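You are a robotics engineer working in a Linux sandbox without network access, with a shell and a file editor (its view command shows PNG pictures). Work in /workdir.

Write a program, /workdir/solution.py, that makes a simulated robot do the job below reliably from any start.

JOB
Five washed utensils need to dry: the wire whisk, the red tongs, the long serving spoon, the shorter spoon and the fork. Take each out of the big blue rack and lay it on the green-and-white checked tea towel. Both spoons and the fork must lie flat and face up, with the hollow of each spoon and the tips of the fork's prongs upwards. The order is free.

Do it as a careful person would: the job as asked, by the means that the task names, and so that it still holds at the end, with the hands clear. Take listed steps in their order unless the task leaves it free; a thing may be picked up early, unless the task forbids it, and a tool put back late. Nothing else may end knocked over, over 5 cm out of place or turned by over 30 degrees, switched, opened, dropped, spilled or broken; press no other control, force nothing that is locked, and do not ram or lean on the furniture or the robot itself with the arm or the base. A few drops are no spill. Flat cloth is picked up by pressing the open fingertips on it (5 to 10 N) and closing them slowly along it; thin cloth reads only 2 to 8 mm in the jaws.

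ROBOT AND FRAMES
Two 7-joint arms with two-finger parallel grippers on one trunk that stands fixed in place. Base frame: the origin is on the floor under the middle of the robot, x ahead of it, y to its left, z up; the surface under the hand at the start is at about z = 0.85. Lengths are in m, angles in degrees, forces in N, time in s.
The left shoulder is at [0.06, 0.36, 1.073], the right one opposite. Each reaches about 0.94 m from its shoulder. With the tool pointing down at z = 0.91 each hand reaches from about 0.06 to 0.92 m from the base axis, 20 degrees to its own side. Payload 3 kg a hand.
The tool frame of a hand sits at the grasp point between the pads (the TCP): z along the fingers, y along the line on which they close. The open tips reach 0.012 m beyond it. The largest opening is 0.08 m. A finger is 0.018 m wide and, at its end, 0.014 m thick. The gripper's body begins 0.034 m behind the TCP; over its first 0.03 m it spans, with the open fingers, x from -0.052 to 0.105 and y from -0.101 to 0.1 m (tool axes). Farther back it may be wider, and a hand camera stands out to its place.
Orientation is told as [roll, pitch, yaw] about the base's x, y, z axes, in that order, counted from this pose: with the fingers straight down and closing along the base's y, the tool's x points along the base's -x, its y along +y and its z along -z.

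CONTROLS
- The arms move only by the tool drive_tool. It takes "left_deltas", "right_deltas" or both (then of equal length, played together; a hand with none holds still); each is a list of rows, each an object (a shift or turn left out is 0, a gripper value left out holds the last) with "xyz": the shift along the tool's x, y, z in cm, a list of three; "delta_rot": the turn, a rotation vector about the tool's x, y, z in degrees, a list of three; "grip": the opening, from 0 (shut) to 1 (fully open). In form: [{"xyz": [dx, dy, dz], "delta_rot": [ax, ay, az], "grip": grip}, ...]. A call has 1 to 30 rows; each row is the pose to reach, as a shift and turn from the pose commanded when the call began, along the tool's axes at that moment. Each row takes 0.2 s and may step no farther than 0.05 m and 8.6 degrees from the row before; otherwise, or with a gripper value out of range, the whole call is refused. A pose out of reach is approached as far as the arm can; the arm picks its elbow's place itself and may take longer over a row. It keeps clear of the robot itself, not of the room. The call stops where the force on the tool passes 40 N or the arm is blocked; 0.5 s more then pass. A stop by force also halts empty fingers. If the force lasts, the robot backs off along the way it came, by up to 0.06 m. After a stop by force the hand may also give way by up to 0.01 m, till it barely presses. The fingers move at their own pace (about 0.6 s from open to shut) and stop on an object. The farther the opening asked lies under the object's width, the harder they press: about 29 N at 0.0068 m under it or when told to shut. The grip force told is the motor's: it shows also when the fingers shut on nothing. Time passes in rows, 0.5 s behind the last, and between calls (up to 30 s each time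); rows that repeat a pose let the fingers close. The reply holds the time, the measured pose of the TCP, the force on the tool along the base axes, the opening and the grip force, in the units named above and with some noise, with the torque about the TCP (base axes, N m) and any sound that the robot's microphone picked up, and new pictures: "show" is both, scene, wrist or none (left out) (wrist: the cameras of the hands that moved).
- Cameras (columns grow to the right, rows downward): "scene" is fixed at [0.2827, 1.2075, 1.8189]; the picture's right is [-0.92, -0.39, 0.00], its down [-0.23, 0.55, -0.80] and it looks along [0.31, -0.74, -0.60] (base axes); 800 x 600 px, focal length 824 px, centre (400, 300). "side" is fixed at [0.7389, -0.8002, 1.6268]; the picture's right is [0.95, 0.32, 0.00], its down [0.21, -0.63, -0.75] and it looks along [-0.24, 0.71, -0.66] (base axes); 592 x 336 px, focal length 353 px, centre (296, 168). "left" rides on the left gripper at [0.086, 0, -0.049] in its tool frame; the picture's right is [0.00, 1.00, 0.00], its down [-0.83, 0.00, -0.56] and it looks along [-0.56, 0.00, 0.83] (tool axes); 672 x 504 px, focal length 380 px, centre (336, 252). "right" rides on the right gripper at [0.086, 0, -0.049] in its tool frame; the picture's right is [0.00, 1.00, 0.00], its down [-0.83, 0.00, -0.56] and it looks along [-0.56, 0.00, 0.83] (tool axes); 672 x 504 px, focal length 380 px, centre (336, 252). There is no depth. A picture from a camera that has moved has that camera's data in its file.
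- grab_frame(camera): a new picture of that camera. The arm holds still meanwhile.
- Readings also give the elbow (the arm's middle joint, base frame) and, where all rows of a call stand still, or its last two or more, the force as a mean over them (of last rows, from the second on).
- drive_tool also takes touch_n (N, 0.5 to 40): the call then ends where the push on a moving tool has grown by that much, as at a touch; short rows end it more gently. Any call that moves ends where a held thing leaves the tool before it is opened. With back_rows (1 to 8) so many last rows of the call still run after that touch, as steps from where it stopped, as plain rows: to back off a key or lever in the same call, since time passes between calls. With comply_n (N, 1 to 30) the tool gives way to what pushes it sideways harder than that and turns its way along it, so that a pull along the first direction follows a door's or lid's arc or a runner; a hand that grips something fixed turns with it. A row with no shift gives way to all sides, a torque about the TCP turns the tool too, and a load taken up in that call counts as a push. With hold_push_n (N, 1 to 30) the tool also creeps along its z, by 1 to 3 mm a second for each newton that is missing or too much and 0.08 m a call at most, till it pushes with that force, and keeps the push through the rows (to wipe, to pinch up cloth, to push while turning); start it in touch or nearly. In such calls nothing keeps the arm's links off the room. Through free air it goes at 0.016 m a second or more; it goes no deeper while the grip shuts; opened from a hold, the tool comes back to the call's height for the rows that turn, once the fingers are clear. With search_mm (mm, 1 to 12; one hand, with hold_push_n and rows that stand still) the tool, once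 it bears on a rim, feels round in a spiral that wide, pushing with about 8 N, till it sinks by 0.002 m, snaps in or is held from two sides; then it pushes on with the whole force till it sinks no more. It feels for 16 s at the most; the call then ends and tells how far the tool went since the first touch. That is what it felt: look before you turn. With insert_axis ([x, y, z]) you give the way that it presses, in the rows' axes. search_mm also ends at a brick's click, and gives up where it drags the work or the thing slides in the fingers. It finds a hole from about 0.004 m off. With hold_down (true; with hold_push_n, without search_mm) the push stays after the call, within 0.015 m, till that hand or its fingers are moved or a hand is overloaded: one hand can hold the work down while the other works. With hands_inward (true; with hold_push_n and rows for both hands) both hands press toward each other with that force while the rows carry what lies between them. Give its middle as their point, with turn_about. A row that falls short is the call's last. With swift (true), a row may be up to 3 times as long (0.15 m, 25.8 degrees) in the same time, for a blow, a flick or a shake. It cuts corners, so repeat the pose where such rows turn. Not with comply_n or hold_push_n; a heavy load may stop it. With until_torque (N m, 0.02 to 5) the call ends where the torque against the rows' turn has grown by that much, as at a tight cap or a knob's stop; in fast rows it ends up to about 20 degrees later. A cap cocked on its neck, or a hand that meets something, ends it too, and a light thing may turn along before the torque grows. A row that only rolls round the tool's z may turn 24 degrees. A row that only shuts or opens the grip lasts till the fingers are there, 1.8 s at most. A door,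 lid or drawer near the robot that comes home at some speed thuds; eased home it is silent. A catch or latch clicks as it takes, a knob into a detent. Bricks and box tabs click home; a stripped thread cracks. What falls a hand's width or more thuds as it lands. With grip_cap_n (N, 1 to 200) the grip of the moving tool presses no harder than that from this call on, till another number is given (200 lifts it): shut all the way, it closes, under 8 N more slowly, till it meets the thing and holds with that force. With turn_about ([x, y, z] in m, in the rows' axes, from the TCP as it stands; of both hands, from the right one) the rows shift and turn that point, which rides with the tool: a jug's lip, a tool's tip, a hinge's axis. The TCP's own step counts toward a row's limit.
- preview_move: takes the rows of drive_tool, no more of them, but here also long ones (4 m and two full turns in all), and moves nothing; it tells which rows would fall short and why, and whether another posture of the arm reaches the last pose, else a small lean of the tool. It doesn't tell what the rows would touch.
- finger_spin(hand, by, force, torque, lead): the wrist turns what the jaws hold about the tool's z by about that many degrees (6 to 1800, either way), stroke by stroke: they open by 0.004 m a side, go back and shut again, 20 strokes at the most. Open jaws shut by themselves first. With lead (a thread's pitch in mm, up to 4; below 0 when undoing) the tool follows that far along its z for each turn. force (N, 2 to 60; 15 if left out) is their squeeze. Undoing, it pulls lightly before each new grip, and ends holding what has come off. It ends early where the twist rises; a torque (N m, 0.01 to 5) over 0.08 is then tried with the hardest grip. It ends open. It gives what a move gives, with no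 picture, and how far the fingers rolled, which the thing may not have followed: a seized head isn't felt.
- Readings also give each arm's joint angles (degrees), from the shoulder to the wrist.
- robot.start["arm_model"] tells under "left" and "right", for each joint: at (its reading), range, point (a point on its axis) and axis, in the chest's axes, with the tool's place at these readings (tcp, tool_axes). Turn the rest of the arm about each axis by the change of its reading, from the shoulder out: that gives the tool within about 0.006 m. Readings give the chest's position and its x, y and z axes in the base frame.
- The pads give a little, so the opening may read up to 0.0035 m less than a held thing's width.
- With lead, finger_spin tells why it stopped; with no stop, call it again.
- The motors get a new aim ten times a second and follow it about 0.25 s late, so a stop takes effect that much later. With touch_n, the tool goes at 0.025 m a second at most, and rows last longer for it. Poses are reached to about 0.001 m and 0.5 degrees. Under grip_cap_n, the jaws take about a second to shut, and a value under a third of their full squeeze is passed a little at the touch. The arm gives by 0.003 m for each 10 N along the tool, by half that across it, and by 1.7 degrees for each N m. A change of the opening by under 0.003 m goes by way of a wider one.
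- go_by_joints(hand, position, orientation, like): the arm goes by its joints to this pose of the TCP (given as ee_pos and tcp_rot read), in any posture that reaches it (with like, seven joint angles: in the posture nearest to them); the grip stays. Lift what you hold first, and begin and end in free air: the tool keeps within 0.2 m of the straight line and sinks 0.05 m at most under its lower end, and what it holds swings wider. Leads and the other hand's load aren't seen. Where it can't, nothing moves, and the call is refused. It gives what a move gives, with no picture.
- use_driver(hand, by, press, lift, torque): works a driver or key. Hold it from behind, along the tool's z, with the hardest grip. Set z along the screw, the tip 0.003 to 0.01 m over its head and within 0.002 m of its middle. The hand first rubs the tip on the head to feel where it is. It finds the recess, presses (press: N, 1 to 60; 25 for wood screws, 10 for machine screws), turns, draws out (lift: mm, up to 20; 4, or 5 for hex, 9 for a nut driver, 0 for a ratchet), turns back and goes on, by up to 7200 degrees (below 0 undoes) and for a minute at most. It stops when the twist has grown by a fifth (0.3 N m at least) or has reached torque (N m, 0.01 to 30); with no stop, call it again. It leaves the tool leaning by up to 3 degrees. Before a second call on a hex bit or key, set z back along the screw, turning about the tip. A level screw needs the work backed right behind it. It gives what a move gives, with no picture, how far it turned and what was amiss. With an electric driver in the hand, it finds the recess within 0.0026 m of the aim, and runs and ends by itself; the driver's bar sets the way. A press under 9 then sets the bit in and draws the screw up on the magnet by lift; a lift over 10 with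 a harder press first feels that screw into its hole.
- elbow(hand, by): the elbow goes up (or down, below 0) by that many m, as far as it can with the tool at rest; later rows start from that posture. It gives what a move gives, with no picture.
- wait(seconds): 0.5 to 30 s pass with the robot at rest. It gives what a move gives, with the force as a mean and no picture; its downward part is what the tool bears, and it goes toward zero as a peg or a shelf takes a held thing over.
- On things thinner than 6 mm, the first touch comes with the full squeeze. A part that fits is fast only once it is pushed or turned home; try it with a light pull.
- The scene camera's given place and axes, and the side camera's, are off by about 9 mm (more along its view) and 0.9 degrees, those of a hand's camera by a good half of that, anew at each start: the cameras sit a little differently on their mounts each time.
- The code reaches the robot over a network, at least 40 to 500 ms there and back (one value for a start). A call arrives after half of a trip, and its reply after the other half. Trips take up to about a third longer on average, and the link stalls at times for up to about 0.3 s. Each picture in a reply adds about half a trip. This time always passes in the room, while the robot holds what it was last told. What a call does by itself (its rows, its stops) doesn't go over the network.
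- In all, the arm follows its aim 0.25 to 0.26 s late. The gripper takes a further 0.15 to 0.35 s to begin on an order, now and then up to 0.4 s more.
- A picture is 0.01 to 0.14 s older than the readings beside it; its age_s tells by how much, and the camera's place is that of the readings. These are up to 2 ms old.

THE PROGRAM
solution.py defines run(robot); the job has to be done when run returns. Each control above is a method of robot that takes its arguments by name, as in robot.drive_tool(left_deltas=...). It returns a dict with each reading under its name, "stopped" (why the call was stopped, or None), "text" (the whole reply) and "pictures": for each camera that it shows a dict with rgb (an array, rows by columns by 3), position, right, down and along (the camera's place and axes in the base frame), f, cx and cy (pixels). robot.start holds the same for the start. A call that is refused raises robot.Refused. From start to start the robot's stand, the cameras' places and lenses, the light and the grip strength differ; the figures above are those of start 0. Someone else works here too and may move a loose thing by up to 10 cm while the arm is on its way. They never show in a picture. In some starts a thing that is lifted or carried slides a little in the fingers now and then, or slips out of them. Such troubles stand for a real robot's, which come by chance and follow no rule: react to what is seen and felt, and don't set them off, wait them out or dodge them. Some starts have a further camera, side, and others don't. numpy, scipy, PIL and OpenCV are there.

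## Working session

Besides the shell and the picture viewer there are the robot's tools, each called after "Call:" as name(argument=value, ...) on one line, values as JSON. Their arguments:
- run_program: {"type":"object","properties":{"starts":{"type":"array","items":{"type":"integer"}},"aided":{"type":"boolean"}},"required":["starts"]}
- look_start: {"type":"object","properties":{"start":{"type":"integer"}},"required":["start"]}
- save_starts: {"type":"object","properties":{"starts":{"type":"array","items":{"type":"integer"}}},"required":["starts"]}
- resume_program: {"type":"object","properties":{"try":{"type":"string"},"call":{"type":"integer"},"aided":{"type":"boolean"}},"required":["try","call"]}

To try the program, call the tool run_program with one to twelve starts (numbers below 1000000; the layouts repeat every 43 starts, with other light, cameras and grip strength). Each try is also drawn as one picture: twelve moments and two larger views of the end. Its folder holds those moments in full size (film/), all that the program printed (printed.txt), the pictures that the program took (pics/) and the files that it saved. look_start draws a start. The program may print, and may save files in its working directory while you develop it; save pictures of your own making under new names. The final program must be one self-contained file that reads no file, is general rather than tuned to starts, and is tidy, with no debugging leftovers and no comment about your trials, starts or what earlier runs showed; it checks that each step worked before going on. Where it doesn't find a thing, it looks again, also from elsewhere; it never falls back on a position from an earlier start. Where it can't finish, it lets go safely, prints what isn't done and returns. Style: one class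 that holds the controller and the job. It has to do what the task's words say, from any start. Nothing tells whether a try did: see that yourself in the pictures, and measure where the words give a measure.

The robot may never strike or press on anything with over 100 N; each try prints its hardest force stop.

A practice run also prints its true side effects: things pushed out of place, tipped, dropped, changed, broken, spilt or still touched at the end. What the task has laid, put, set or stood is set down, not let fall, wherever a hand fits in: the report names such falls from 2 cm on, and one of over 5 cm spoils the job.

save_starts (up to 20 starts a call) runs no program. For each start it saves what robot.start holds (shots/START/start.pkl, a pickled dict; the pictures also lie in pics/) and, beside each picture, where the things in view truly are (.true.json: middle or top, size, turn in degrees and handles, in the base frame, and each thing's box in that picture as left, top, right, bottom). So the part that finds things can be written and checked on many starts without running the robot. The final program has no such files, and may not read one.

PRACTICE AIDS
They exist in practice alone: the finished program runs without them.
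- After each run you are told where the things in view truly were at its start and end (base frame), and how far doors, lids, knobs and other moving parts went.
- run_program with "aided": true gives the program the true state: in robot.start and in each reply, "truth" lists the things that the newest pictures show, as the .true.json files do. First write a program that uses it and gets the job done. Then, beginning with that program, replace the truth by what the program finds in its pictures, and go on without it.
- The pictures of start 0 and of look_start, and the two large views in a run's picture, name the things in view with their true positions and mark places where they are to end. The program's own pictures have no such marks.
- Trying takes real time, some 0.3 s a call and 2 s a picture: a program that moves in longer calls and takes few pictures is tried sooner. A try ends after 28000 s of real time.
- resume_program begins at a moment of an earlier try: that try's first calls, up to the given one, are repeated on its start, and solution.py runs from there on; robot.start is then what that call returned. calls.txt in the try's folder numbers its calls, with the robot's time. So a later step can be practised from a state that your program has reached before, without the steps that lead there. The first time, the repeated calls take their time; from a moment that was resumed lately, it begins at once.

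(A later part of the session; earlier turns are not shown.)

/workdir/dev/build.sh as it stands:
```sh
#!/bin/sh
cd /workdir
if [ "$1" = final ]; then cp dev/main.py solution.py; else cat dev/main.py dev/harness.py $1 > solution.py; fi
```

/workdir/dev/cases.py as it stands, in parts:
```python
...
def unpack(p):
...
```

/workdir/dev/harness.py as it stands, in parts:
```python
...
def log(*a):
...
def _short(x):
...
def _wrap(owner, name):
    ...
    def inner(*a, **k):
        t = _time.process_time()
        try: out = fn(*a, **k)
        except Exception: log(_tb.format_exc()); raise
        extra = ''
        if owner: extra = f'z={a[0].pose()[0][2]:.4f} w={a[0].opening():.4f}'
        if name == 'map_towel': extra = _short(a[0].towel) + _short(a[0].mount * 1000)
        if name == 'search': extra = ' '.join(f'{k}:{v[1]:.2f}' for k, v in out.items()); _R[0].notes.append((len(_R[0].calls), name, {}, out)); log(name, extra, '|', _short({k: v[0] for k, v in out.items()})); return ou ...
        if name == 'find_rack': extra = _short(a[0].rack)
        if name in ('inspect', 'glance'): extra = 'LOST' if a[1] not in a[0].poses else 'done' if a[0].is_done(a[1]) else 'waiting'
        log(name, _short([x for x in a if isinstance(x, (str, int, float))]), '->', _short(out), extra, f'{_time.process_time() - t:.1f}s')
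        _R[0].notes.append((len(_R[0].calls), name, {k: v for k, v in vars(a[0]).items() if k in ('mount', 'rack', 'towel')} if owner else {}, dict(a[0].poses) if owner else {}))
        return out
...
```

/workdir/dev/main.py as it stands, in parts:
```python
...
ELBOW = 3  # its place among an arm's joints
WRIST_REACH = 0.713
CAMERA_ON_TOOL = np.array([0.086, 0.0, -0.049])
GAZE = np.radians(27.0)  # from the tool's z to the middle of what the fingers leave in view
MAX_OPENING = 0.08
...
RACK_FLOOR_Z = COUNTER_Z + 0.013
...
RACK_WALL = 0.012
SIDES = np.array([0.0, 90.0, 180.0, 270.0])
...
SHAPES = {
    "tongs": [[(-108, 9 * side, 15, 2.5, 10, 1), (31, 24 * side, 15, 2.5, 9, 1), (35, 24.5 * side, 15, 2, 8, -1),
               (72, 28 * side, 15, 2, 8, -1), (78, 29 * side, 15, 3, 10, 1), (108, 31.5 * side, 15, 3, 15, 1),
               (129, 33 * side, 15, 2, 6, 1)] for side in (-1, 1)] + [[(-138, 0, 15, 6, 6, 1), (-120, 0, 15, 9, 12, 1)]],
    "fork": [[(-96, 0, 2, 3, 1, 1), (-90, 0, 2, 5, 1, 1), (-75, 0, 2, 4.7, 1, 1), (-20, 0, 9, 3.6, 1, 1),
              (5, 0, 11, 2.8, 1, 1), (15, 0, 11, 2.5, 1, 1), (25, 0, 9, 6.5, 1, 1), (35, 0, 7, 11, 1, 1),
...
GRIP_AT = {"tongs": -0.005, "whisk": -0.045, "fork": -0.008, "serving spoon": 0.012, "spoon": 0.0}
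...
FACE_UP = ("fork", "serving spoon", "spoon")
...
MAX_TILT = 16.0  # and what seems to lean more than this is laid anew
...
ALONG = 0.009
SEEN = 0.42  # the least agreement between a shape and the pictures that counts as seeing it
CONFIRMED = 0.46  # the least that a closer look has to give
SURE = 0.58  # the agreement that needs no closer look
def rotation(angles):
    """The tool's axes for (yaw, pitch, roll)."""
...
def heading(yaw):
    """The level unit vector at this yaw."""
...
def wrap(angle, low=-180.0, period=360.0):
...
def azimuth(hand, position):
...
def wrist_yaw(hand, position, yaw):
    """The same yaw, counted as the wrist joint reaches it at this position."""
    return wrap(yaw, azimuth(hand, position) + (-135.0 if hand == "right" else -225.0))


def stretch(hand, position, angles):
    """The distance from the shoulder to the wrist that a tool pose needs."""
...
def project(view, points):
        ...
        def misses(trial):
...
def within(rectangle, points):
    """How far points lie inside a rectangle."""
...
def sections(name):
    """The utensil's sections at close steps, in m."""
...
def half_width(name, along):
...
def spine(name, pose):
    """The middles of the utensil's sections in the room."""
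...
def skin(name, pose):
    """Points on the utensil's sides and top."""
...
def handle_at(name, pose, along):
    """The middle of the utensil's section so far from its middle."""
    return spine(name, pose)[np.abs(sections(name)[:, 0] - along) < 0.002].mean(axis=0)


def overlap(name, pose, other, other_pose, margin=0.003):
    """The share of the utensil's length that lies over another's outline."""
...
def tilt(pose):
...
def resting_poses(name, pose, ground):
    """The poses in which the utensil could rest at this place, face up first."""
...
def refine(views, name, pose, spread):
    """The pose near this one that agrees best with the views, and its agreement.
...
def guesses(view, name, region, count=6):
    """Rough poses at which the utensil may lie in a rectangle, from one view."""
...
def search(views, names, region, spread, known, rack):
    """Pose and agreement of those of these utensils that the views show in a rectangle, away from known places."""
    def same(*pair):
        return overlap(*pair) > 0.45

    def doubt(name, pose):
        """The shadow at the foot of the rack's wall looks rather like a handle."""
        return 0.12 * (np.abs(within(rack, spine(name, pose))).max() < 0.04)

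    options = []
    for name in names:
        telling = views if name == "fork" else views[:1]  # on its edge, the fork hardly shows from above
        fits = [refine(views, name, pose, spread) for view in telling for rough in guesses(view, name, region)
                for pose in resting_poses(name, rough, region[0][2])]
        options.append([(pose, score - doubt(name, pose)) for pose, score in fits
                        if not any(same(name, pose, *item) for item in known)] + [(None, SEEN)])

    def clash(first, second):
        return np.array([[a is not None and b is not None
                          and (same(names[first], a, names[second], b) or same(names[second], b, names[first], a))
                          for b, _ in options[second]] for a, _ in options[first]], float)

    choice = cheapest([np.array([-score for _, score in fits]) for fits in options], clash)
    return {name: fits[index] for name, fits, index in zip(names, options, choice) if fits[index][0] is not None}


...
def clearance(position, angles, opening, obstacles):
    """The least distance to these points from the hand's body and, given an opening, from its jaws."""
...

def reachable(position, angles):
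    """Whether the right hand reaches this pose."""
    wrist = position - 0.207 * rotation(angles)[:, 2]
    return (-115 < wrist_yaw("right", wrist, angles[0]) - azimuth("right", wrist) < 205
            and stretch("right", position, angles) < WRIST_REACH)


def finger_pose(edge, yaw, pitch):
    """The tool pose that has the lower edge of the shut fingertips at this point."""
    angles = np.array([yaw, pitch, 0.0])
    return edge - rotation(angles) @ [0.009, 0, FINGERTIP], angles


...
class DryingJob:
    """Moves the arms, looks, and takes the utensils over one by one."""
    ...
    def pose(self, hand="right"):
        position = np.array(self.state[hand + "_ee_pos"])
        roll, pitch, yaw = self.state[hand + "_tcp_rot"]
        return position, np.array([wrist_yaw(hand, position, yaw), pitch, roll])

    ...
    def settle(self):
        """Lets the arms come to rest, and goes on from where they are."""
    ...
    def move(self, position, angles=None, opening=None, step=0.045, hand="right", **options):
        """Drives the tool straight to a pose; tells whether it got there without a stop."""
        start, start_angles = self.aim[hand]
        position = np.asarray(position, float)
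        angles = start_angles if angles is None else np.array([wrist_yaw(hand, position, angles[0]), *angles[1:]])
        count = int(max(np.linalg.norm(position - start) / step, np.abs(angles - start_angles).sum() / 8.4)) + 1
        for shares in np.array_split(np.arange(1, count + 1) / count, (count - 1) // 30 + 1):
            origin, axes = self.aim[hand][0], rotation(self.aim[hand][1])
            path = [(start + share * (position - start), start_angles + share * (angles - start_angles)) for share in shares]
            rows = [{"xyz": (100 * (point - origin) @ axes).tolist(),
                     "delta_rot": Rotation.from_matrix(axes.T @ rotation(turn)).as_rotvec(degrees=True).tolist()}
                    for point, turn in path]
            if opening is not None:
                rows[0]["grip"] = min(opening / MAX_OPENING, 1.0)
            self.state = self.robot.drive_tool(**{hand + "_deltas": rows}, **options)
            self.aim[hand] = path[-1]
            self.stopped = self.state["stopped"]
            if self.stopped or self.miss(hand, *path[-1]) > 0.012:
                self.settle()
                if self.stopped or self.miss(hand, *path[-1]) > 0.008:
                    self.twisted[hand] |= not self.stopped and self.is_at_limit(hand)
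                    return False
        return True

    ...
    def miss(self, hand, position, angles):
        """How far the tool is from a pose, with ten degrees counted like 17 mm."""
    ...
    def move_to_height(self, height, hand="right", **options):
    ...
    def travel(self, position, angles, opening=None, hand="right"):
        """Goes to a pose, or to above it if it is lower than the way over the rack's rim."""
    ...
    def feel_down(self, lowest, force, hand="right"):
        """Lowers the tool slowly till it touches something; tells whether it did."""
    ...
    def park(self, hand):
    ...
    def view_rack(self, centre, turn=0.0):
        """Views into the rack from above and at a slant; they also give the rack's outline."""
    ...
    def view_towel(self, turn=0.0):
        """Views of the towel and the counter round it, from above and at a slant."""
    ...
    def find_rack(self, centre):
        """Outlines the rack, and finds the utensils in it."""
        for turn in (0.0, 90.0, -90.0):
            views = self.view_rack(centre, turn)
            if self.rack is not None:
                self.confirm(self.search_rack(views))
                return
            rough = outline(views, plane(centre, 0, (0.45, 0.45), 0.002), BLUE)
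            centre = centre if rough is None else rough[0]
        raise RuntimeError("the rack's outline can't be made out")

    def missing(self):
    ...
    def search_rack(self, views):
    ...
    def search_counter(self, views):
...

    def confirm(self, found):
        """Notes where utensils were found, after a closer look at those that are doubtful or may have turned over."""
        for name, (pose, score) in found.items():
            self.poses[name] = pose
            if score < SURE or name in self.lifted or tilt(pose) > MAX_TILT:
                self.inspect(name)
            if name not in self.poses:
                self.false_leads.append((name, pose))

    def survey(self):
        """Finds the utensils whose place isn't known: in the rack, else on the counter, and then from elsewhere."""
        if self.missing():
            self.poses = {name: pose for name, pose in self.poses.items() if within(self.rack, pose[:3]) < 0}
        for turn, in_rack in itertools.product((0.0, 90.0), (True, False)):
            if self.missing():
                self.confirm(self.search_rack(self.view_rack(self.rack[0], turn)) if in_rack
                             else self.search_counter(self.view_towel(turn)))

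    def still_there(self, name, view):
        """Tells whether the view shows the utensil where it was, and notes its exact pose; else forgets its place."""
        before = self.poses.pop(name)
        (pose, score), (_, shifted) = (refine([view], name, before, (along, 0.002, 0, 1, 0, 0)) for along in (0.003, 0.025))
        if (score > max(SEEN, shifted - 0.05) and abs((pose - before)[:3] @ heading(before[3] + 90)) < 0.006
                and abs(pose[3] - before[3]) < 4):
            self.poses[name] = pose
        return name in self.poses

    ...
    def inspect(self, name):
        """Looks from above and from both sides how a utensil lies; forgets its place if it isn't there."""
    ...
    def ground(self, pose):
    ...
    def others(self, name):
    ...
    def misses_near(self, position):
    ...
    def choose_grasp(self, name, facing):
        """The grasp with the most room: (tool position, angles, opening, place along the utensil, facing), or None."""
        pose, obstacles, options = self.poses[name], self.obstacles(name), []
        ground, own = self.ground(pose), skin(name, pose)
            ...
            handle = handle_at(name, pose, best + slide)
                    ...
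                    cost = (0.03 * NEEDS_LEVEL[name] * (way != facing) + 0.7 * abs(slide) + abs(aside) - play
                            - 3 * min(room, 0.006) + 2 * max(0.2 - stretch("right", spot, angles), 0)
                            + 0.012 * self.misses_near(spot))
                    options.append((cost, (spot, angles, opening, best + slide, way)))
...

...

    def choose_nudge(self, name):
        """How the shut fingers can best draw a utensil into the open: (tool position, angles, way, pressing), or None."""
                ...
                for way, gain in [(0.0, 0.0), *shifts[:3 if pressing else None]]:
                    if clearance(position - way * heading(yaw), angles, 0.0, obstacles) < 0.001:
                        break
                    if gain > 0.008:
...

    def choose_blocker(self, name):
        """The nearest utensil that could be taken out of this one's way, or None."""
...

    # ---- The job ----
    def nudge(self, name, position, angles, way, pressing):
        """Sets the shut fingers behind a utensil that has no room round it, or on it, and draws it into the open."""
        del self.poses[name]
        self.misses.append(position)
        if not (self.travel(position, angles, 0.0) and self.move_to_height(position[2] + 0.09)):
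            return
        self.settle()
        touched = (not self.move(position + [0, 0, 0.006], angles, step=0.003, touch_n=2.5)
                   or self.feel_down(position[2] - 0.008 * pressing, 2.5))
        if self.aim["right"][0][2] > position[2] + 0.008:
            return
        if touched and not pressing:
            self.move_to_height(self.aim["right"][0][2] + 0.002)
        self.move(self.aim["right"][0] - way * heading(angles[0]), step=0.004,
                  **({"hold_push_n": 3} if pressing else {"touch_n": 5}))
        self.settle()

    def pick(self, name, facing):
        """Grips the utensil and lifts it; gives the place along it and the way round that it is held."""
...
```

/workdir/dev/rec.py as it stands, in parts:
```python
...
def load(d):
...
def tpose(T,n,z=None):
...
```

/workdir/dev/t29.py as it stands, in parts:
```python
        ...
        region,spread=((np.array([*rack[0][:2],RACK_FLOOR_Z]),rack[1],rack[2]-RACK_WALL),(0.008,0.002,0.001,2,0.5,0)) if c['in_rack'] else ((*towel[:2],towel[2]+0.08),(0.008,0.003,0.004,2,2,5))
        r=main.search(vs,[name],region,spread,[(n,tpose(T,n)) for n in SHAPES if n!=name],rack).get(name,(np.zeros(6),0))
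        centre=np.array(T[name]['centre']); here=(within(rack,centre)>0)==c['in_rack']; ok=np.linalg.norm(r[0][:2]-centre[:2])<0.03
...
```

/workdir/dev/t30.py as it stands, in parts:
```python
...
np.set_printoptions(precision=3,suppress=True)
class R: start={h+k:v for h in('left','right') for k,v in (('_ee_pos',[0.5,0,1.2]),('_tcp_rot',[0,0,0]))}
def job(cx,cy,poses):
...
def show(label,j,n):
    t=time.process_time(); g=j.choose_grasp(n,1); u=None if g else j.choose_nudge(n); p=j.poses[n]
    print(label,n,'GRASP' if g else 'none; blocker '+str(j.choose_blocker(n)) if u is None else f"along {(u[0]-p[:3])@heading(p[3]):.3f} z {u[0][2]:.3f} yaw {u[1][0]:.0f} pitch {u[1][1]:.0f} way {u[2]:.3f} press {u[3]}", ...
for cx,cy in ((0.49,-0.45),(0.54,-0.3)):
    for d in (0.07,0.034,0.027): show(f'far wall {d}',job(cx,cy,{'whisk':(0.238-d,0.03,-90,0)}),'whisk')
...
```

```bash
cd /workdir; python3 - <<'E'
s=open('dev/main.py').read()
def rep(a,b,n=1):
    global s
    assert s.count(a)==n,(a,s.count(a)); s=s.replace(a,b)
def swap(a,b,new):
    global s
    i=s.index(a); j=s.index(b,i); s=s[:i]+new+s[j:]
rep('WRIST_REACH = 0.713\n','WRIST_REACH = 0.713\nWRIST_MIDDLE = {"left": -45.0, "right": 45.0}  # the tool\'s yaw to the arm\'s line, with the last joint in the middle\n')
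rep('azimuth(hand, position) + (-135.0 if hand == "right" else -225.0))','azimuth(hand, position) + WRIST_MIDDLE[hand] - 180)')
swap('def reachable(position, angles):','def finger_pose(','''def reachable(position, angles, hand="right"):
    wrist = position - 0.207 * rotation(angles)[:, 2]
    return (abs(wrap(angles[0] - azimuth(hand, wrist) - WRIST_MIDDLE[hand])) < 160
            and stretch(hand, position, angles) < WRIST_REACH)


''')
rep('''    return spine(name, pose)[np.abs(sections(name)[:, 0] - along) < 0.002].mean(axis=0)''','''    off = np.abs(sections(name)[:, 0] - along)
    return spine(name, pose)[off < off.min() + 0.001].mean(axis=0)''')
swap('    def choose_nudge(self, name):','    def choose_blocker(','''    def finger_posts(self, name, along, yaw):
        """The ways to set the shut fingers behind a section of the utensil, or to press on it, each with its cost."""
        pose = self.poses[name]
        handle, width, skew = handle_at(name, pose, along), half_width(name, along), abs(heading(yaw) @ heading(pose[3]))
        low = max(handle[2] - 0.007, self.ground(pose) + 0.002)
        for gap in (0.008, 0.004, 0.001):
            edge = [*(handle + (width * (1 + skew ** 2) + gap + 0.02 * skew) * heading(yaw))[:2], low]
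            yield np.array(edge), False, 0.03 * (low > handle[2] - 0.005) - 2 * gap
        if name in FACE_UP:
            for offset in (0.0, 0.003 - width):
                yield handle + offset * heading(yaw), True, 0.06 - 2 * min(width, 0.015) + 0.5 * abs(offset)

    def choose_nudge(self, name):
        """How the shut fingers can best draw a utensil into the open: (hand, position, angles, way, pressing), or None."""
        pose, obstacles, options = self.poses[name], self.obstacles(name), []
        own, ends = skin(name, pose), sections(name)[:, 0]
        for yaw, along in itertools.product([*self.rack[1] + SIDES, pose[3] + 90, pose[3] - 90],
                                            np.arange(ends.min() + 0.025, ends.max() - 0.015, 0.012)):
            if abs(heading(yaw) @ heading(pose[3])) > 0.7:
                continue
            shifts = list(self.shifts(name, along, yaw))
            for (edge, pressing, cost), pitch in itertools.product(self.finger_posts(name, along, yaw), (0, -12, -24, -33)):
                position, angles = finger_pose(edge, yaw, pitch)
                hand = "right" if reachable(position, angles) else "left"
                if clearance(position, angles, None, own) < 0.001:
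                    continue
                cost += 0.15 * abs(along - GRIP_AT[name]) - 0.0002 * pitch + 0.012 * self.misses_near(position)
                for way, gain in [(0.0, 0.0), *shifts[:3 if pressing else None]]:
                    spot = position - way * heading(yaw)
                    if not reachable(spot, angles, hand) or clearance(spot, angles, 0.0, obstacles) < 0.001:
                        break
                    if gain > 0.008:
                        options.append((cost - gain + 0.1 * way, (hand, position, angles, way + 0.005, pressing)))
        return min(options, key=lambda option: option[0])[1] if options else None

''')
swap('    def nudge(self, name,','    def pick(self, name, facing):','''    def nudge(self, name, hand, position, angles, way, pressing):
        """Sets the shut fingers behind a utensil that has no room round it, or on it, and draws it into the open."""
        del self.poses[name]
        self.misses.append(position)
        self.park("left" if hand == "right" else "right")
        if self.travel(position, angles, 0.0, hand) and self.move_to_height(position[2] + 0.09, hand):
            self.settle()
            touched = (not self.move(position + [0, 0, 0.006], angles, step=0.003, hand=hand, touch_n=2.5)
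                       or self.feel_down(position[2] - 0.012 * pressing, 2.5, hand))
            if self.aim[hand][0][2] < position[2] + 0.008:
                if touched and not pressing:
                    self.move_to_height(self.aim[hand][0][2] + 0.002, hand)
                self.move(self.aim[hand][0] - way * heading(angles[0]), step=0.004, hand=hand,
                          **({"hold_push_n": 3} if pressing else {"touch_n": 5}))
                self.settle()
        self.park("left")

''')
swap('    def survey(self):','    def still_there(','''    def survey(self):
        """Finds the utensils whose place isn't known, in the rack or on the counter; if need be, looks from elsewhere."""
        if self.missing():
            self.poses = {name: pose for name, pose in self.poses.items() if within(self.rack, pose[:3]) < 0}
        for turn in (0.0, 90.0):
            if self.missing():
                in_rack = self.search_rack(self.view_rack(self.rack[0], turn))
                self.confirm(in_rack, SURE)
            if self.missing():
                self.confirm([*self.search_counter(self.view_towel(turn)), *(lead for lead in in_rack if lead[2] < SURE)])

''')
swap('    def confirm(self, found):','    def survey(self):','''    def confirm(self, leads, least=SEEN):
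        """Follows leads, the best first, with a closer look at those that are doubtful or may have turned over."""
        for name, pose, score in sorted(leads, key=lambda lead: -lead[2]):
            if score >= least and name not in self.poses and all(overlap(name, pose, *other) < SAME for other in self.others(name)):
                self.poses[name] = pose
                if score < SURE or name in self.lifted or tilt(pose) > MAX_TILT:
                    self.inspect(name)
                if name not in self.poses:
                    self.false_leads.append((name, pose))

''')
rep('''    return {name: fits[index] for name, fits, index in zip(names, options, choice) if fits[index][0] is not None}''',
    '''    return [(name, *fits[index]) for name, fits, index in zip(names, options, choice) if fits[index][0] is not None]''')
rep('"""Pose and agreement of those','"""Name, pose and agreement of those')
rep('''    def same(*pair):
        return overlap(*pair) > 0.45

''','')
rep('if not any(same(name, pose, *item) for item in known)]','if all(overlap(name, pose, *item) < SAME for item in known)]')
rep('and (same(names[first], a, names[second], b) or same(names[second], b, names[first], a))','and max(overlap(names[first], a, names[second], b), overlap(names[second], b, names[first], a)) > SAME')
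rep('SEEN = 0.42','SAME = 0.45  # two finds that overlap more are one thing\nSEEN = 0.42')
rep('''                self.confirm(self.search_rack(views))
''','''                self.confirm(self.search_rack(views), SURE)
''')
open('dev/main.py','w').write(s)
h=open('dev/harness.py').read()
h=h.replace("if name == 'search': extra =","if name == 'search': res = out; out = {k: (p, v) for k, p, v in res}; extra =").replace("_short({k: v[0] for k, v in out.items()})); return out","_short({k: v[0] for k, v in out.items()})); return res"); open('dev/harness.py','w').write(h)
t=open('dev/t30.py').read().replace("""f"along {(u[0]-p[:3])@heading(p[3]):.3f} z {u[0][2]:.3f} yaw {u[1][0]:.0f} pitch {u[1][1]:.0f} way {u[2]:.3f} press {u[3]}\"""","""f"{u[0]} along {(u[1]-p[:3])@heading(p[3]):.3f} z {u[1][2]:.3f} yaw {u[2][0]:.0f} pitch {u[2][1]:.0f} way {u[3]:.3f} press {u[4]}\"""").replace("((0.49,-0.45),(0.54,-0.3))","((0.44,-0.5),(0.54,-0.3))"); open('dev/t30.py','w').write(t)
t=open('dev/t29.py').read().replace("r=main.search(vs,[name],region,spread,[(n,tpose(T,n)) for n in SHAPES if n!=name],rack).get(name,(np.zeros(6),0))","r=(main.search(vs,[name],region,spread,[(n,tpose(T,n)) for n in SHAPES if n!=name],rack)+[(name,np.zeros(6),0)])[0][1:]"); open('dev/t29.py','w').write(t)
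E
python3 dev/t30.py; cat /tmp/b.txt
```

```text
far wall 0.07 whisk right along -0.049 z 0.885 yaw 0 pitch -12 way 0.055 press False 1.7s
far wall 0.034 whisk right along -0.025 z 0.888 yaw 0 pitch -33 way 0.105 press False 0.9s
far wall 0.027 whisk right along -0.013 z 0.888 yaw 0 pitch -33 way 0.105 press False 0.7s
near wall 0.06 fork right along -0.024 z 0.880 yaw 180 pitch -24 way 0.065 press False 1.0s
near wall 0.035 fork right along -0.011 z 0.881 yaw 180 pitch -33 way 0.095 press False 0.8s
near wall 0.024 fork right along -0.024 z 0.880 yaw 180 pitch -33 way 0.105 press False 0.6s
near wall 0.013 fork none; blocker None 0.6s
corner fork none; blocker None 0.6s
wall spoon right along 0.051 z 0.891 yaw 90 pitch -33 way 0.035 press True 0.8s
wall tongs right along -0.089 z 0.886 yaw 90 pitch -33 way 0.105 press False 0.7s
wall down serving spoon right along 0.025 z 0.880 yaw 90 pitch -33 way 0.105 press False 1.3s
35 whisk left along -0.047 z 0.876 yaw 270 pitch 0 way 0.075 press False 2.0s
34 serving spoon none; blocker whisk 1.7s
34 free serving spoon left along 0.073 z 0.871 yaw 270 pitch -24 way 0.105 press False 2.8s
foot spoon left along 0.004 z 0.876 yaw 270 pitch -33 way 0.105 press False 1.0s
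pair spoon right along 0.015 z 0.887 yaw 90 pitch -24 way 0.035 press False 1.1s
pair fork right along 0.036 z 0.882 yaw 270 pitch 0 way 0.035 press True 0.9s
far wall 0.07 whisk right along -0.049 z 0.885 yaw 0 pitch -12 way 0.055 press False 1.8s
far wall 0.034 whisk right along -0.025 z 0.888 yaw 0 pitch -33 way 0.105 press False 0.9s
far wall 0.027 whisk right along -0.013 z 0.888 yaw 0 pitch -33 way 0.105 press False 0.7s
near wall 0.06 fork right along -0.011 z 0.879 yaw 180 pitch -12 way 0.065 press False 1.7s
near wall 0.035 fork right along -0.011 z 0.881 yaw 180 pitch -33 way 0.095 press False 1.1s
near wall 0.024 fork right along -0.011 z 0.881 yaw 180 pitch -33 way 0.105 press False 0.8s
near wall 0.013 fork right along 0.036 z 0.885 yaw 180 pitch -33 way 0.035 press True 0.7s
corner fork right along 0.002 z 0.882 yaw 180 pitch -33 way 0.105 press False 0.9s
wall spoon right along 0.051 z 0.891 yaw 90 pitch -33 way 0.035 press True 0.8s
wall tongs right along -0.089 z 0.886 yaw 90 pitch -33 way 0.105 press False 0.7s
wall down serving spoon right along 0.025 z 0.880 yaw 90 pitch -33 way 0.105 press False 1.3s
35 whisk left along -0.059 z 0.875 yaw 270 pitch 0 way 0.065 press False 2.0s
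34 serving spoon none; blocker whisk 1.7s
34 free serving spoon left along 0.073 z 0.871 yaw 270 pitch -24 way 0.105 press False 2.6s
foot spoon left along 0.003 z 0.876 yaw 270 pitch -33 way 0.105 press False 0.9s
pair spoon right along 0.015 z 0.887 yaw 90 pitch -24 way 0.035 press False 1.1s
pair fork right along 0.036 z 0.882 yaw 270 pitch 0 way 0.035 press True 0.8s
```

```bash
cd /workdir; cat > dev/exp9.py <<'E'

# practice: can the right hand reach yaws in the wrist's dead zone?
def _run(robot):
    job = DryingJob(robot); job.park('left')
    for p, a in (((0.22, -0.5), (180, -33, 0)), ((0.22, -0.63), (180, -33, 0)), ((0.22, -0.7), (180, -24, 0)), ((0.45, -0.13), (-90, -24, 0)), ((0.5, -0.03), (-90, -33, 0)), ((0.42, 0.0), (-90, 0, 0)), ((0.55, -0.2), (-90, -33, 0))):
        job.travel([0.45, -0.35, 1.1], (0, 0, 0)); job.twisted['right'] = False
        p = np.array([*p, 1.0]); a = np.array(a, float); wrist = p - 0.207 * rotation(a)[:, 2]
        ok = job.travel(p, a, 0.0)
        log('REACH', p, a, 'off middle', round(wrap(a[0] - azimuth('right', wrist) - 45)), ok, job.state['right_joint angles'], job.state['right_elbow'], round(job.miss('right', p + [0, 0, 0.02], a), 4))
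        ok = job.move(p - 0.1 * heading(a[0]), step=0.02)
        log('   PULL', ok, job.state['right_joint angles'])
E
dev/build.sh dev/exp9.py
```

```text
(no output)
```

Call:
run_program(starts=[27])

```text
start 27: the program ran to its end; ended at 83 s after 28 calls; force stops 0; side effects: none; picture: runs/021_start27/film.png
truly, at the start (base frame, m): whisk middle [0.58, -0.48, 0.89], turned -90.0 degrees; checked tea towel middle [0.424, 0.0, 0.858]; tongs middle [0.525, -0.475, 0.878], turned -90.0 degrees; serving spoon middle [0.44, -0.48, 0.874], turned -90.0 degrees; spoon middle [0.37, -0.48, 0.872], turned -90.0 degrees; fork middle [0.3, -0.48, 0.874], turned -90.0 degrees; tumbler middle [0.74, 0.05, 0.896], turned -90.0 degrees; blue cup rack middle [0.44, -0.5, 0.901], turned -90.0 degrees; mug middle [0.78, 0.202, 0.897], turned -90.0 degrees; espresso cup middle [0.73, -0.1, 0.878], turned -110.0 degrees; milk pan middle [0.58, 0.44, 0.899], turned 90.0 degrees; wine glass middle [0.79, -0.21, 0.952], turned -90.0 degrees; side plate middle [0.86, -0.06, 1.52], turned -113.0 degrees; side plate middle [0.86, -0.06, 1.526], turned -69.0 degrees; red sink plug middle [0.91, 0.07, 0.866], turned -90.0 degrees; side plate middle [0.86, -0.06, 1.532], turned -88.0 degrees
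truly, at the end (base frame, m): whisk middle [0.58, -0.48, 0.89], turned -90.0 degrees; checked tea towel middle [0.424, 0.0, 0.858]; tongs middle [0.525, -0.475, 0.878], turned -90.0 degrees; serving spoon middle [0.44, -0.48, 0.874], turned -90.0 degrees; spoon middle [0.37, -0.48, 0.872], turned -90.0 degrees; fork middle [0.3, -0.48, 0.874], turned -90.0 degrees; espresso cup middle [0.73, -0.1, 0.878], turned -110.0 degrees; wine glass middle [0.79, -0.21, 0.952], turned -90.0 degrees; tumbler middle [0.74, 0.05, 0.896], turned -90.0 degrees; middle bench drawer middle [0.368, 0.01, 0.713], slid to 0.0 (shut 0.0, open 0.4); used side plate middle [0.81, -0.35, 0.86], turned -90.0 degrees; tea-stained mug middle [0.512, 0.56, 0.897], turned 85.0 degrees; tablet dish middle [0.92, -0.13, 0.873], turned -90.0 degrees; dishwasher tablet middle [0.92, -0.13, 0.865], turned -90.0 degrees; black sink plug middle [0.91, -0.02, 0.866], turned -90.0 degrees; mug middle [0.78, 0.202, 0.897], turned -90.0 degrees
truly, parts that move: right bench drawer slides from 0 (shut) to 400 (open) mm: 0 at the start, 0 to 0 on the way, 0 at the end; middle bench drawer slides from 0 (shut) to 400 (open) mm: 0 at the start, 0 to 0 on the way, 0 at the end
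```

```bash
cd /workdir; cat runs/021_start27/log.txt | cut -c1-190; cat /tmp/b.txt
```

```text
[3] REACH [ 0.22 -0.5   1.  ] [180. -33.   0.] off middle 162 True [26.9, -59.6, -49.2, 157.8, -36.7, 107.7, -170.1] [-0.1336, -0.5273, 1.2817] 0.0011
[4]    PULL True [45.3, -40.9, -62.1, 145.6, -33.9, 95.8, -169.6]
[7] REACH [ 0.22 -0.63  1.  ] [180. -33.   0.] off middle 180 True [-100.6, -39.5, 52.8, 151.6, 2.4, 73.3, 118.7] [0.1537, -0.2109, 1.3478] 0.0013
[8]    PULL True [-118.6, -43.1, 77.1, 138.3, 15.6, 77.2, 118.7]
[11] REACH [ 0.22 -0.7   1.  ] [180. -24.   0.] off middle -171 True [-123.3, -42.8, 64.0, 145.6, 16.3, 67.2, 102.4] [0.2263, -0.2404, 1.3298] 0.0013
[12]    PULL True [-132.5, -45.6, 80.3, 134.0, 24.9, 71.9, 107.4]
[15] REACH [ 0.45 -0.13  1.  ] [-90. -24.   0.] off middle -174 True [-56.2, -64.9, 79.3, 128.2, 39.4, 81.1, 88.7] [-0.0305, -0.0804, 1.2206] 0.0014
[16]    PULL True [-59.9, -65.4, 86.6, 115.0, 42.1, 85.7, 98.4]
[19] REACH [ 0.5  -0.03  1.  ] [-90. -33.   0.] off middle 180 True [-71.0, -66.0, 90.2, 101.6, 33.7, 90.6, 100.1] [0.0458, -0.0605, 1.2029] 0.0014
[20]    PULL True [-79.6, -68.3, 97.2, 81.2, 36.5, 98.6, 110.0]
[23] REACH [0.42 0.   1.  ] [-90.   0.   0.] off middle -180 True [-48.6, -52.9, 80.3, 125.9, 54.2, 75.7, 96.9] [-0.0386, -0.1225, 1.2771] 0.002
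[24]    PULL True [-56.7, -55.1, 91.5, 111.6, 57.2, 76.5, 106.2]
[27] REACH [ 0.55 -0.2   1.  ] [-90. -33.   0.] off middle -164 True [-75.4, -60.6, 87.4, 118.9, 29.0, 73.5, 86.3] [0.0729, -0.074, 1.2314] 0.0013
[28]    PULL True [-77.2, -62.5, 93.7, 106.6, 30.7, 80.6, 95.5]
[28] END clock 83.0 cpu 0 {}
```

```bash
cd /workdir; python3 - <<'E'
s=open('dev/main.py').read()
def rep(a,b,n=1):
    global s
    assert s.count(a)==n,(a,s.count(a)); s=s.replace(a,b)
def swap(a,b,new):
    global s
    i=s.index(a); j=s.index(b,i); s=s[:i]+new+s[j:]
swap('def reachable(position, angles, hand="right"):','def finger_pose(','''def reachable(position, angles):
    return stretch("right", position, angles) < WRIST_REACH


def strain(position, angles):
    """A cost for poses for which the right arm has to fold up tightly or to swing its elbow aside."""
    twist = wrap(angles[0] - azimuth("right", position - 0.207 * rotation(angles)[:, 2]) - WRIST_MIDDLE["right"])
    return 2 * max(0.2 - stretch("right", position, angles), 0) + 0.002 * max(abs(twist) - 160, 0)


''')
rep('''                            - 3 * min(room, 0.006) + 2 * max(0.2 - stretch("right", spot, angles), 0)
                            + 0.012 * self.misses_near(spot))''','''                            - 3 * min(room, 0.006) + strain(spot, angles) + 0.012 * self.misses_near(spot))''')
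rep('''        return position, np.array([wrist_yaw(hand, position, yaw), pitch, roll])''',
'''        wound = azimuth(hand, position) - self.state[hand + "_joint angles"][-1]  # about the yaw, in whole turns too
        return position, np.array([wrap(yaw, wound - 180), pitch, roll])''')
rep('''        angles = start_angles if angles is None else np.array([wrist_yaw(hand, position, angles[0]), *angles[1:]])
''','''        angles = np.array(start_angles if angles is None else angles, float)
        turn = wrap(angles[0] - start_angles[0])
        angles[0] = start_angles[0] + turn if abs(turn) < 10 else wrist_yaw(hand, position, angles[0])
''')
rep('''                     "delta_rot": Rotation.from_matrix(axes.T @ rotation(turn)).as_rotvec(degrees=True).tolist()}
                    for point, turn in path]''','''                     "delta_rot": Rotation.from_matrix(axes.T @ rotation(turned)).as_rotvec(degrees=True).tolist()}
                    for point, turned in path]''')
rep('(hand, position, angles, way, pressing), or None','(position, angles, way, pressing), or None')
rep('''                hand = "right" if reachable(position, angles) else "left"
                if clearance(position, angles, None, own) < 0.001:
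                    continue
                cost += 0.15 * abs(along - GRIP_AT[name]) - 0.0002 * pitch + 0.012 * self.misses_near(position)
''','''                if not reachable(position, angles) or clearance(position, angles, None, own) < 0.001:
                    continue
                cost += (0.15 * abs(along - GRIP_AT[name]) - 0.0002 * pitch + 0.3 * strain(position, angles)
                         + 0.012 * self.misses_near(position))
''')
rep('''                    spot = position - way * heading(yaw)
                    if not reachable(spot, angles, hand) or clearance(spot, angles, 0.0, obstacles) < 0.001:
''','''                    if clearance(position - way * heading(yaw), angles, 0.0, obstacles) < 0.001:
''')
rep('(hand, position, angles, way + 0.005, pressing)','(position, angles, way + 0.005, pressing)')
swap('    def nudge(self, name,','    def pick(self, name, facing):','''    def nudge(self, name, position, angles, way, pressing):
        """Sets the shut fingers behind a utensil that has no room round it, or on it, and draws it into the open."""
        del self.poses[name]
        self.misses.append(position)
        if not (self.travel(position, angles, 0.0) and self.move_to_height(position[2] + 0.09)):
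            return
        self.settle()
        touched = (not self.move(position + [0, 0, 0.006], angles, step=0.003, touch_n=2.5)
                   or self.feel_down(position[2] - 0.012 * pressing, 2.5))
        if self.aim["right"][0][2] > position[2] + 0.008:
            return
        if touched and not pressing:
            self.move_to_height(self.aim["right"][0][2] + 0.002)
        self.move(self.aim["right"][0] - way * heading(angles[0]), step=0.004,
                  **({"hold_push_n": 3} if pressing else {"touch_n": 5}))
        self.settle()

''')
open('dev/main.py','w').write(s)
t=open('dev/t30.py').read().replace("""f"{u[0]} along {(u[1]-p[:3])@heading(p[3]):.3f} z {u[1][2]:.3f} yaw {u[2][0]:.0f} pitch {u[2][1]:.0f} way {u[3]:.3f} press {u[4]}\"""","""f"along {(u[0]-p[:3])@heading(p[3]):.3f} z {u[0][2]:.3f} yaw {u[1][0]:.0f} pitch {u[1][1]:.0f} way {u[2]:.3f} press {u[3]}\"""").replace("((0.44,-0.5),(0.54,-0.3))","((0.44,-0.5),)").replace("('_tcp_rot',[0,0,0])","('_tcp_rot',[0,0,0]),('_joint angles',[0]*7)"); open('dev/t30.py','w').write(t)
E
python3 dev/t30.py; cat /tmp/b.txt
```

```text
far wall 0.07 whisk along -0.049 z 0.885 yaw 0 pitch -12 way 0.055 press False 1.7s
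far wall 0.034 whisk along -0.025 z 0.888 yaw 0 pitch -33 way 0.105 press False 0.9s
far wall 0.027 whisk along -0.013 z 0.888 yaw 0 pitch -33 way 0.105 press False 0.7s
near wall 0.06 fork along -0.011 z 0.880 yaw 180 pitch -24 way 0.065 press False 1.6s
near wall 0.035 fork along -0.011 z 0.881 yaw 180 pitch -33 way 0.095 press False 1.1s
near wall 0.024 fork along -0.011 z 0.881 yaw 180 pitch -33 way 0.105 press False 0.8s
near wall 0.013 fork along 0.036 z 0.885 yaw 180 pitch -33 way 0.035 press True 0.7s
corner fork along 0.001 z 0.882 yaw 180 pitch -33 way 0.105 press False 0.9s
wall spoon along 0.051 z 0.891 yaw 90 pitch -33 way 0.035 press True 0.8s
wall tongs along -0.089 z 0.886 yaw 90 pitch -33 way 0.105 press False 0.7s
wall down serving spoon along 0.025 z 0.880 yaw 90 pitch -33 way 0.105 press False 1.3s
35 whisk along -0.059 z 0.875 yaw 270 pitch 0 way 0.065 press False 2.0s
34 serving spoon none; blocker whisk 1.8s
34 free serving spoon along 0.073 z 0.871 yaw 270 pitch -24 way 0.105 press False 2.8s
foot spoon along 0.004 z 0.876 yaw -90 pitch -33 way 0.105 press False 1.0s
pair spoon along 0.015 z 0.887 yaw 90 pitch -24 way 0.035 press False 1.1s
pair fork along 0.036 z 0.882 yaw 270 pitch 0 way 0.035 press True 0.8s
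dict(BARE=0.6,MINW=0.5) 79 hit, quartiles [0.72 0.78 0.88 0.92] 14_3:158foIt99=0.58 14_13:249spIt149=0.6 19_34:201seOt172=0.63 17_22:146foIt99=0.64 14_16:280spIt177=0.7 14_16:334spIt177=0.7 19_31:76whIt143=0.71 15_18:379spOt174=0.72 587s
  missed 14_16:234seOt17=0.47 14_16:246seOt17=0.51 14_3:111foIt99=0.5 14_3:259spIt142=0.45 14_3:271spIt142=0.48 14_3:332spIt14=0.49 14_3:344spIt14=0.44 15_18:468spOt174=0.0 15_19:251spOt19=0.56 17_22:114foIt99=0.44 19_34:169seOt172=0.51
   38 false 14_3:265spOt142=0.59 14_3:338spOt14=0.56 17_22:131foOt99=0.55 14_3:152spOt17=0.55 19_34:152seIt172=0.53 15_19:330seIt179=0.53 14_3:152foOt99=0.53 17_22:152foOt99=0.52 14_3:277spOt142=0.51 14_3:204seOt3=0.5
```

```bash
cd /workdir; cat > dev/t31.py <<'E'
import sys,glob; sys.path.insert(0,'dev')
from cases import *
ims=[]
for a in sys.argv[1:]:
    d,k,n=a.split(':'); c=[c for c in pickle.load(open(f'/tmp/cases2/{d}.pkl','rb')) if c['call']==int(k) and c['name'].startswith(n)][0]
    name,T,rack,towel=c['name'],c['T'],c['rack'],c['towel']; vs=[unpack(v) for v in c['views']]
    region,spread=((np.array([*rack[0][:2],RACK_FLOOR_Z]),rack[1],rack[2]-RACK_WALL),(0.008,0.002,0.001,2,0.5,0)) if c['in_rack'] else ((*towel[:2],towel[2]+0.08),(0.008,0.003,0.004,2,2,5))
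    G=guesses(vs[0],name,region,30); rank=[i for i,g in enumerate(G) if np.linalg.norm(g[:2]-T[name]['centre'][:2])<0.025 and abs(wrap(g[3]-T[name]['yaw']))<15]
    t=tpose(T,name); t[2]=region[0][2]
    print(a,T[name]['centre'],T[name]['tilt'],'rank',rank,[round(float(refine(vs,name,p,spread)[1]),2) for p in resting_poses(name,t,region[0][2])],'overlap',max(overlap(name,t,n,tpose(T,n)) for n in SHAPES if n!=name).round(2))
    im=vs[0]['rgb'][:,:,::-1].copy(); q=project(vs[0],np.array(T[name]['centre'])); cv2.circle(im,(int(q[0]),int(q[1])),14,(0,255,255),1); ims.append(cv2.resize(im,(560,420),interpolation=cv2.INTER_AREA))
while len(ims)%3: ims.append(ims[0]*0)
cv2.imwrite('dev/v.png',np.vstack([np.hstack(ims[i:i+3]) for i in range(0,len(ims),3)]))
E
python3 dev/t31.py 014_start16:234:se 014_start3:259:sp 014_start3:332:sp 015_start18:468:sp 015_start19:251:sp 019_start34:169:se
```

```text
014_start16:234:se [0.593, 0.041, 0.876] 17 rank [6] [0.59, 0.5] overlap 0.35
014_start3:259:sp [0.432, -0.128, 0.872] 142 rank [7] [0.45, 0.51] overlap 0.13
014_start3:332:sp [0.432, -0.089, 0.872] 14 rank [] [0.6, 0.55] overlap 0.0
015_start18:468:sp [0.572, 0.018, 0.864] 174 rank [] [0.69, 0.72] overlap 0.0
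015_start19:251:sp [0.466, -0.081, 0.875] 19 rank [0] [0.74, 0.76] overlap 0.49
019_start34:169:se [0.429, -0.134, 0.864] 172 rank [8] [0.58, 0.67] overlap 0.0
```

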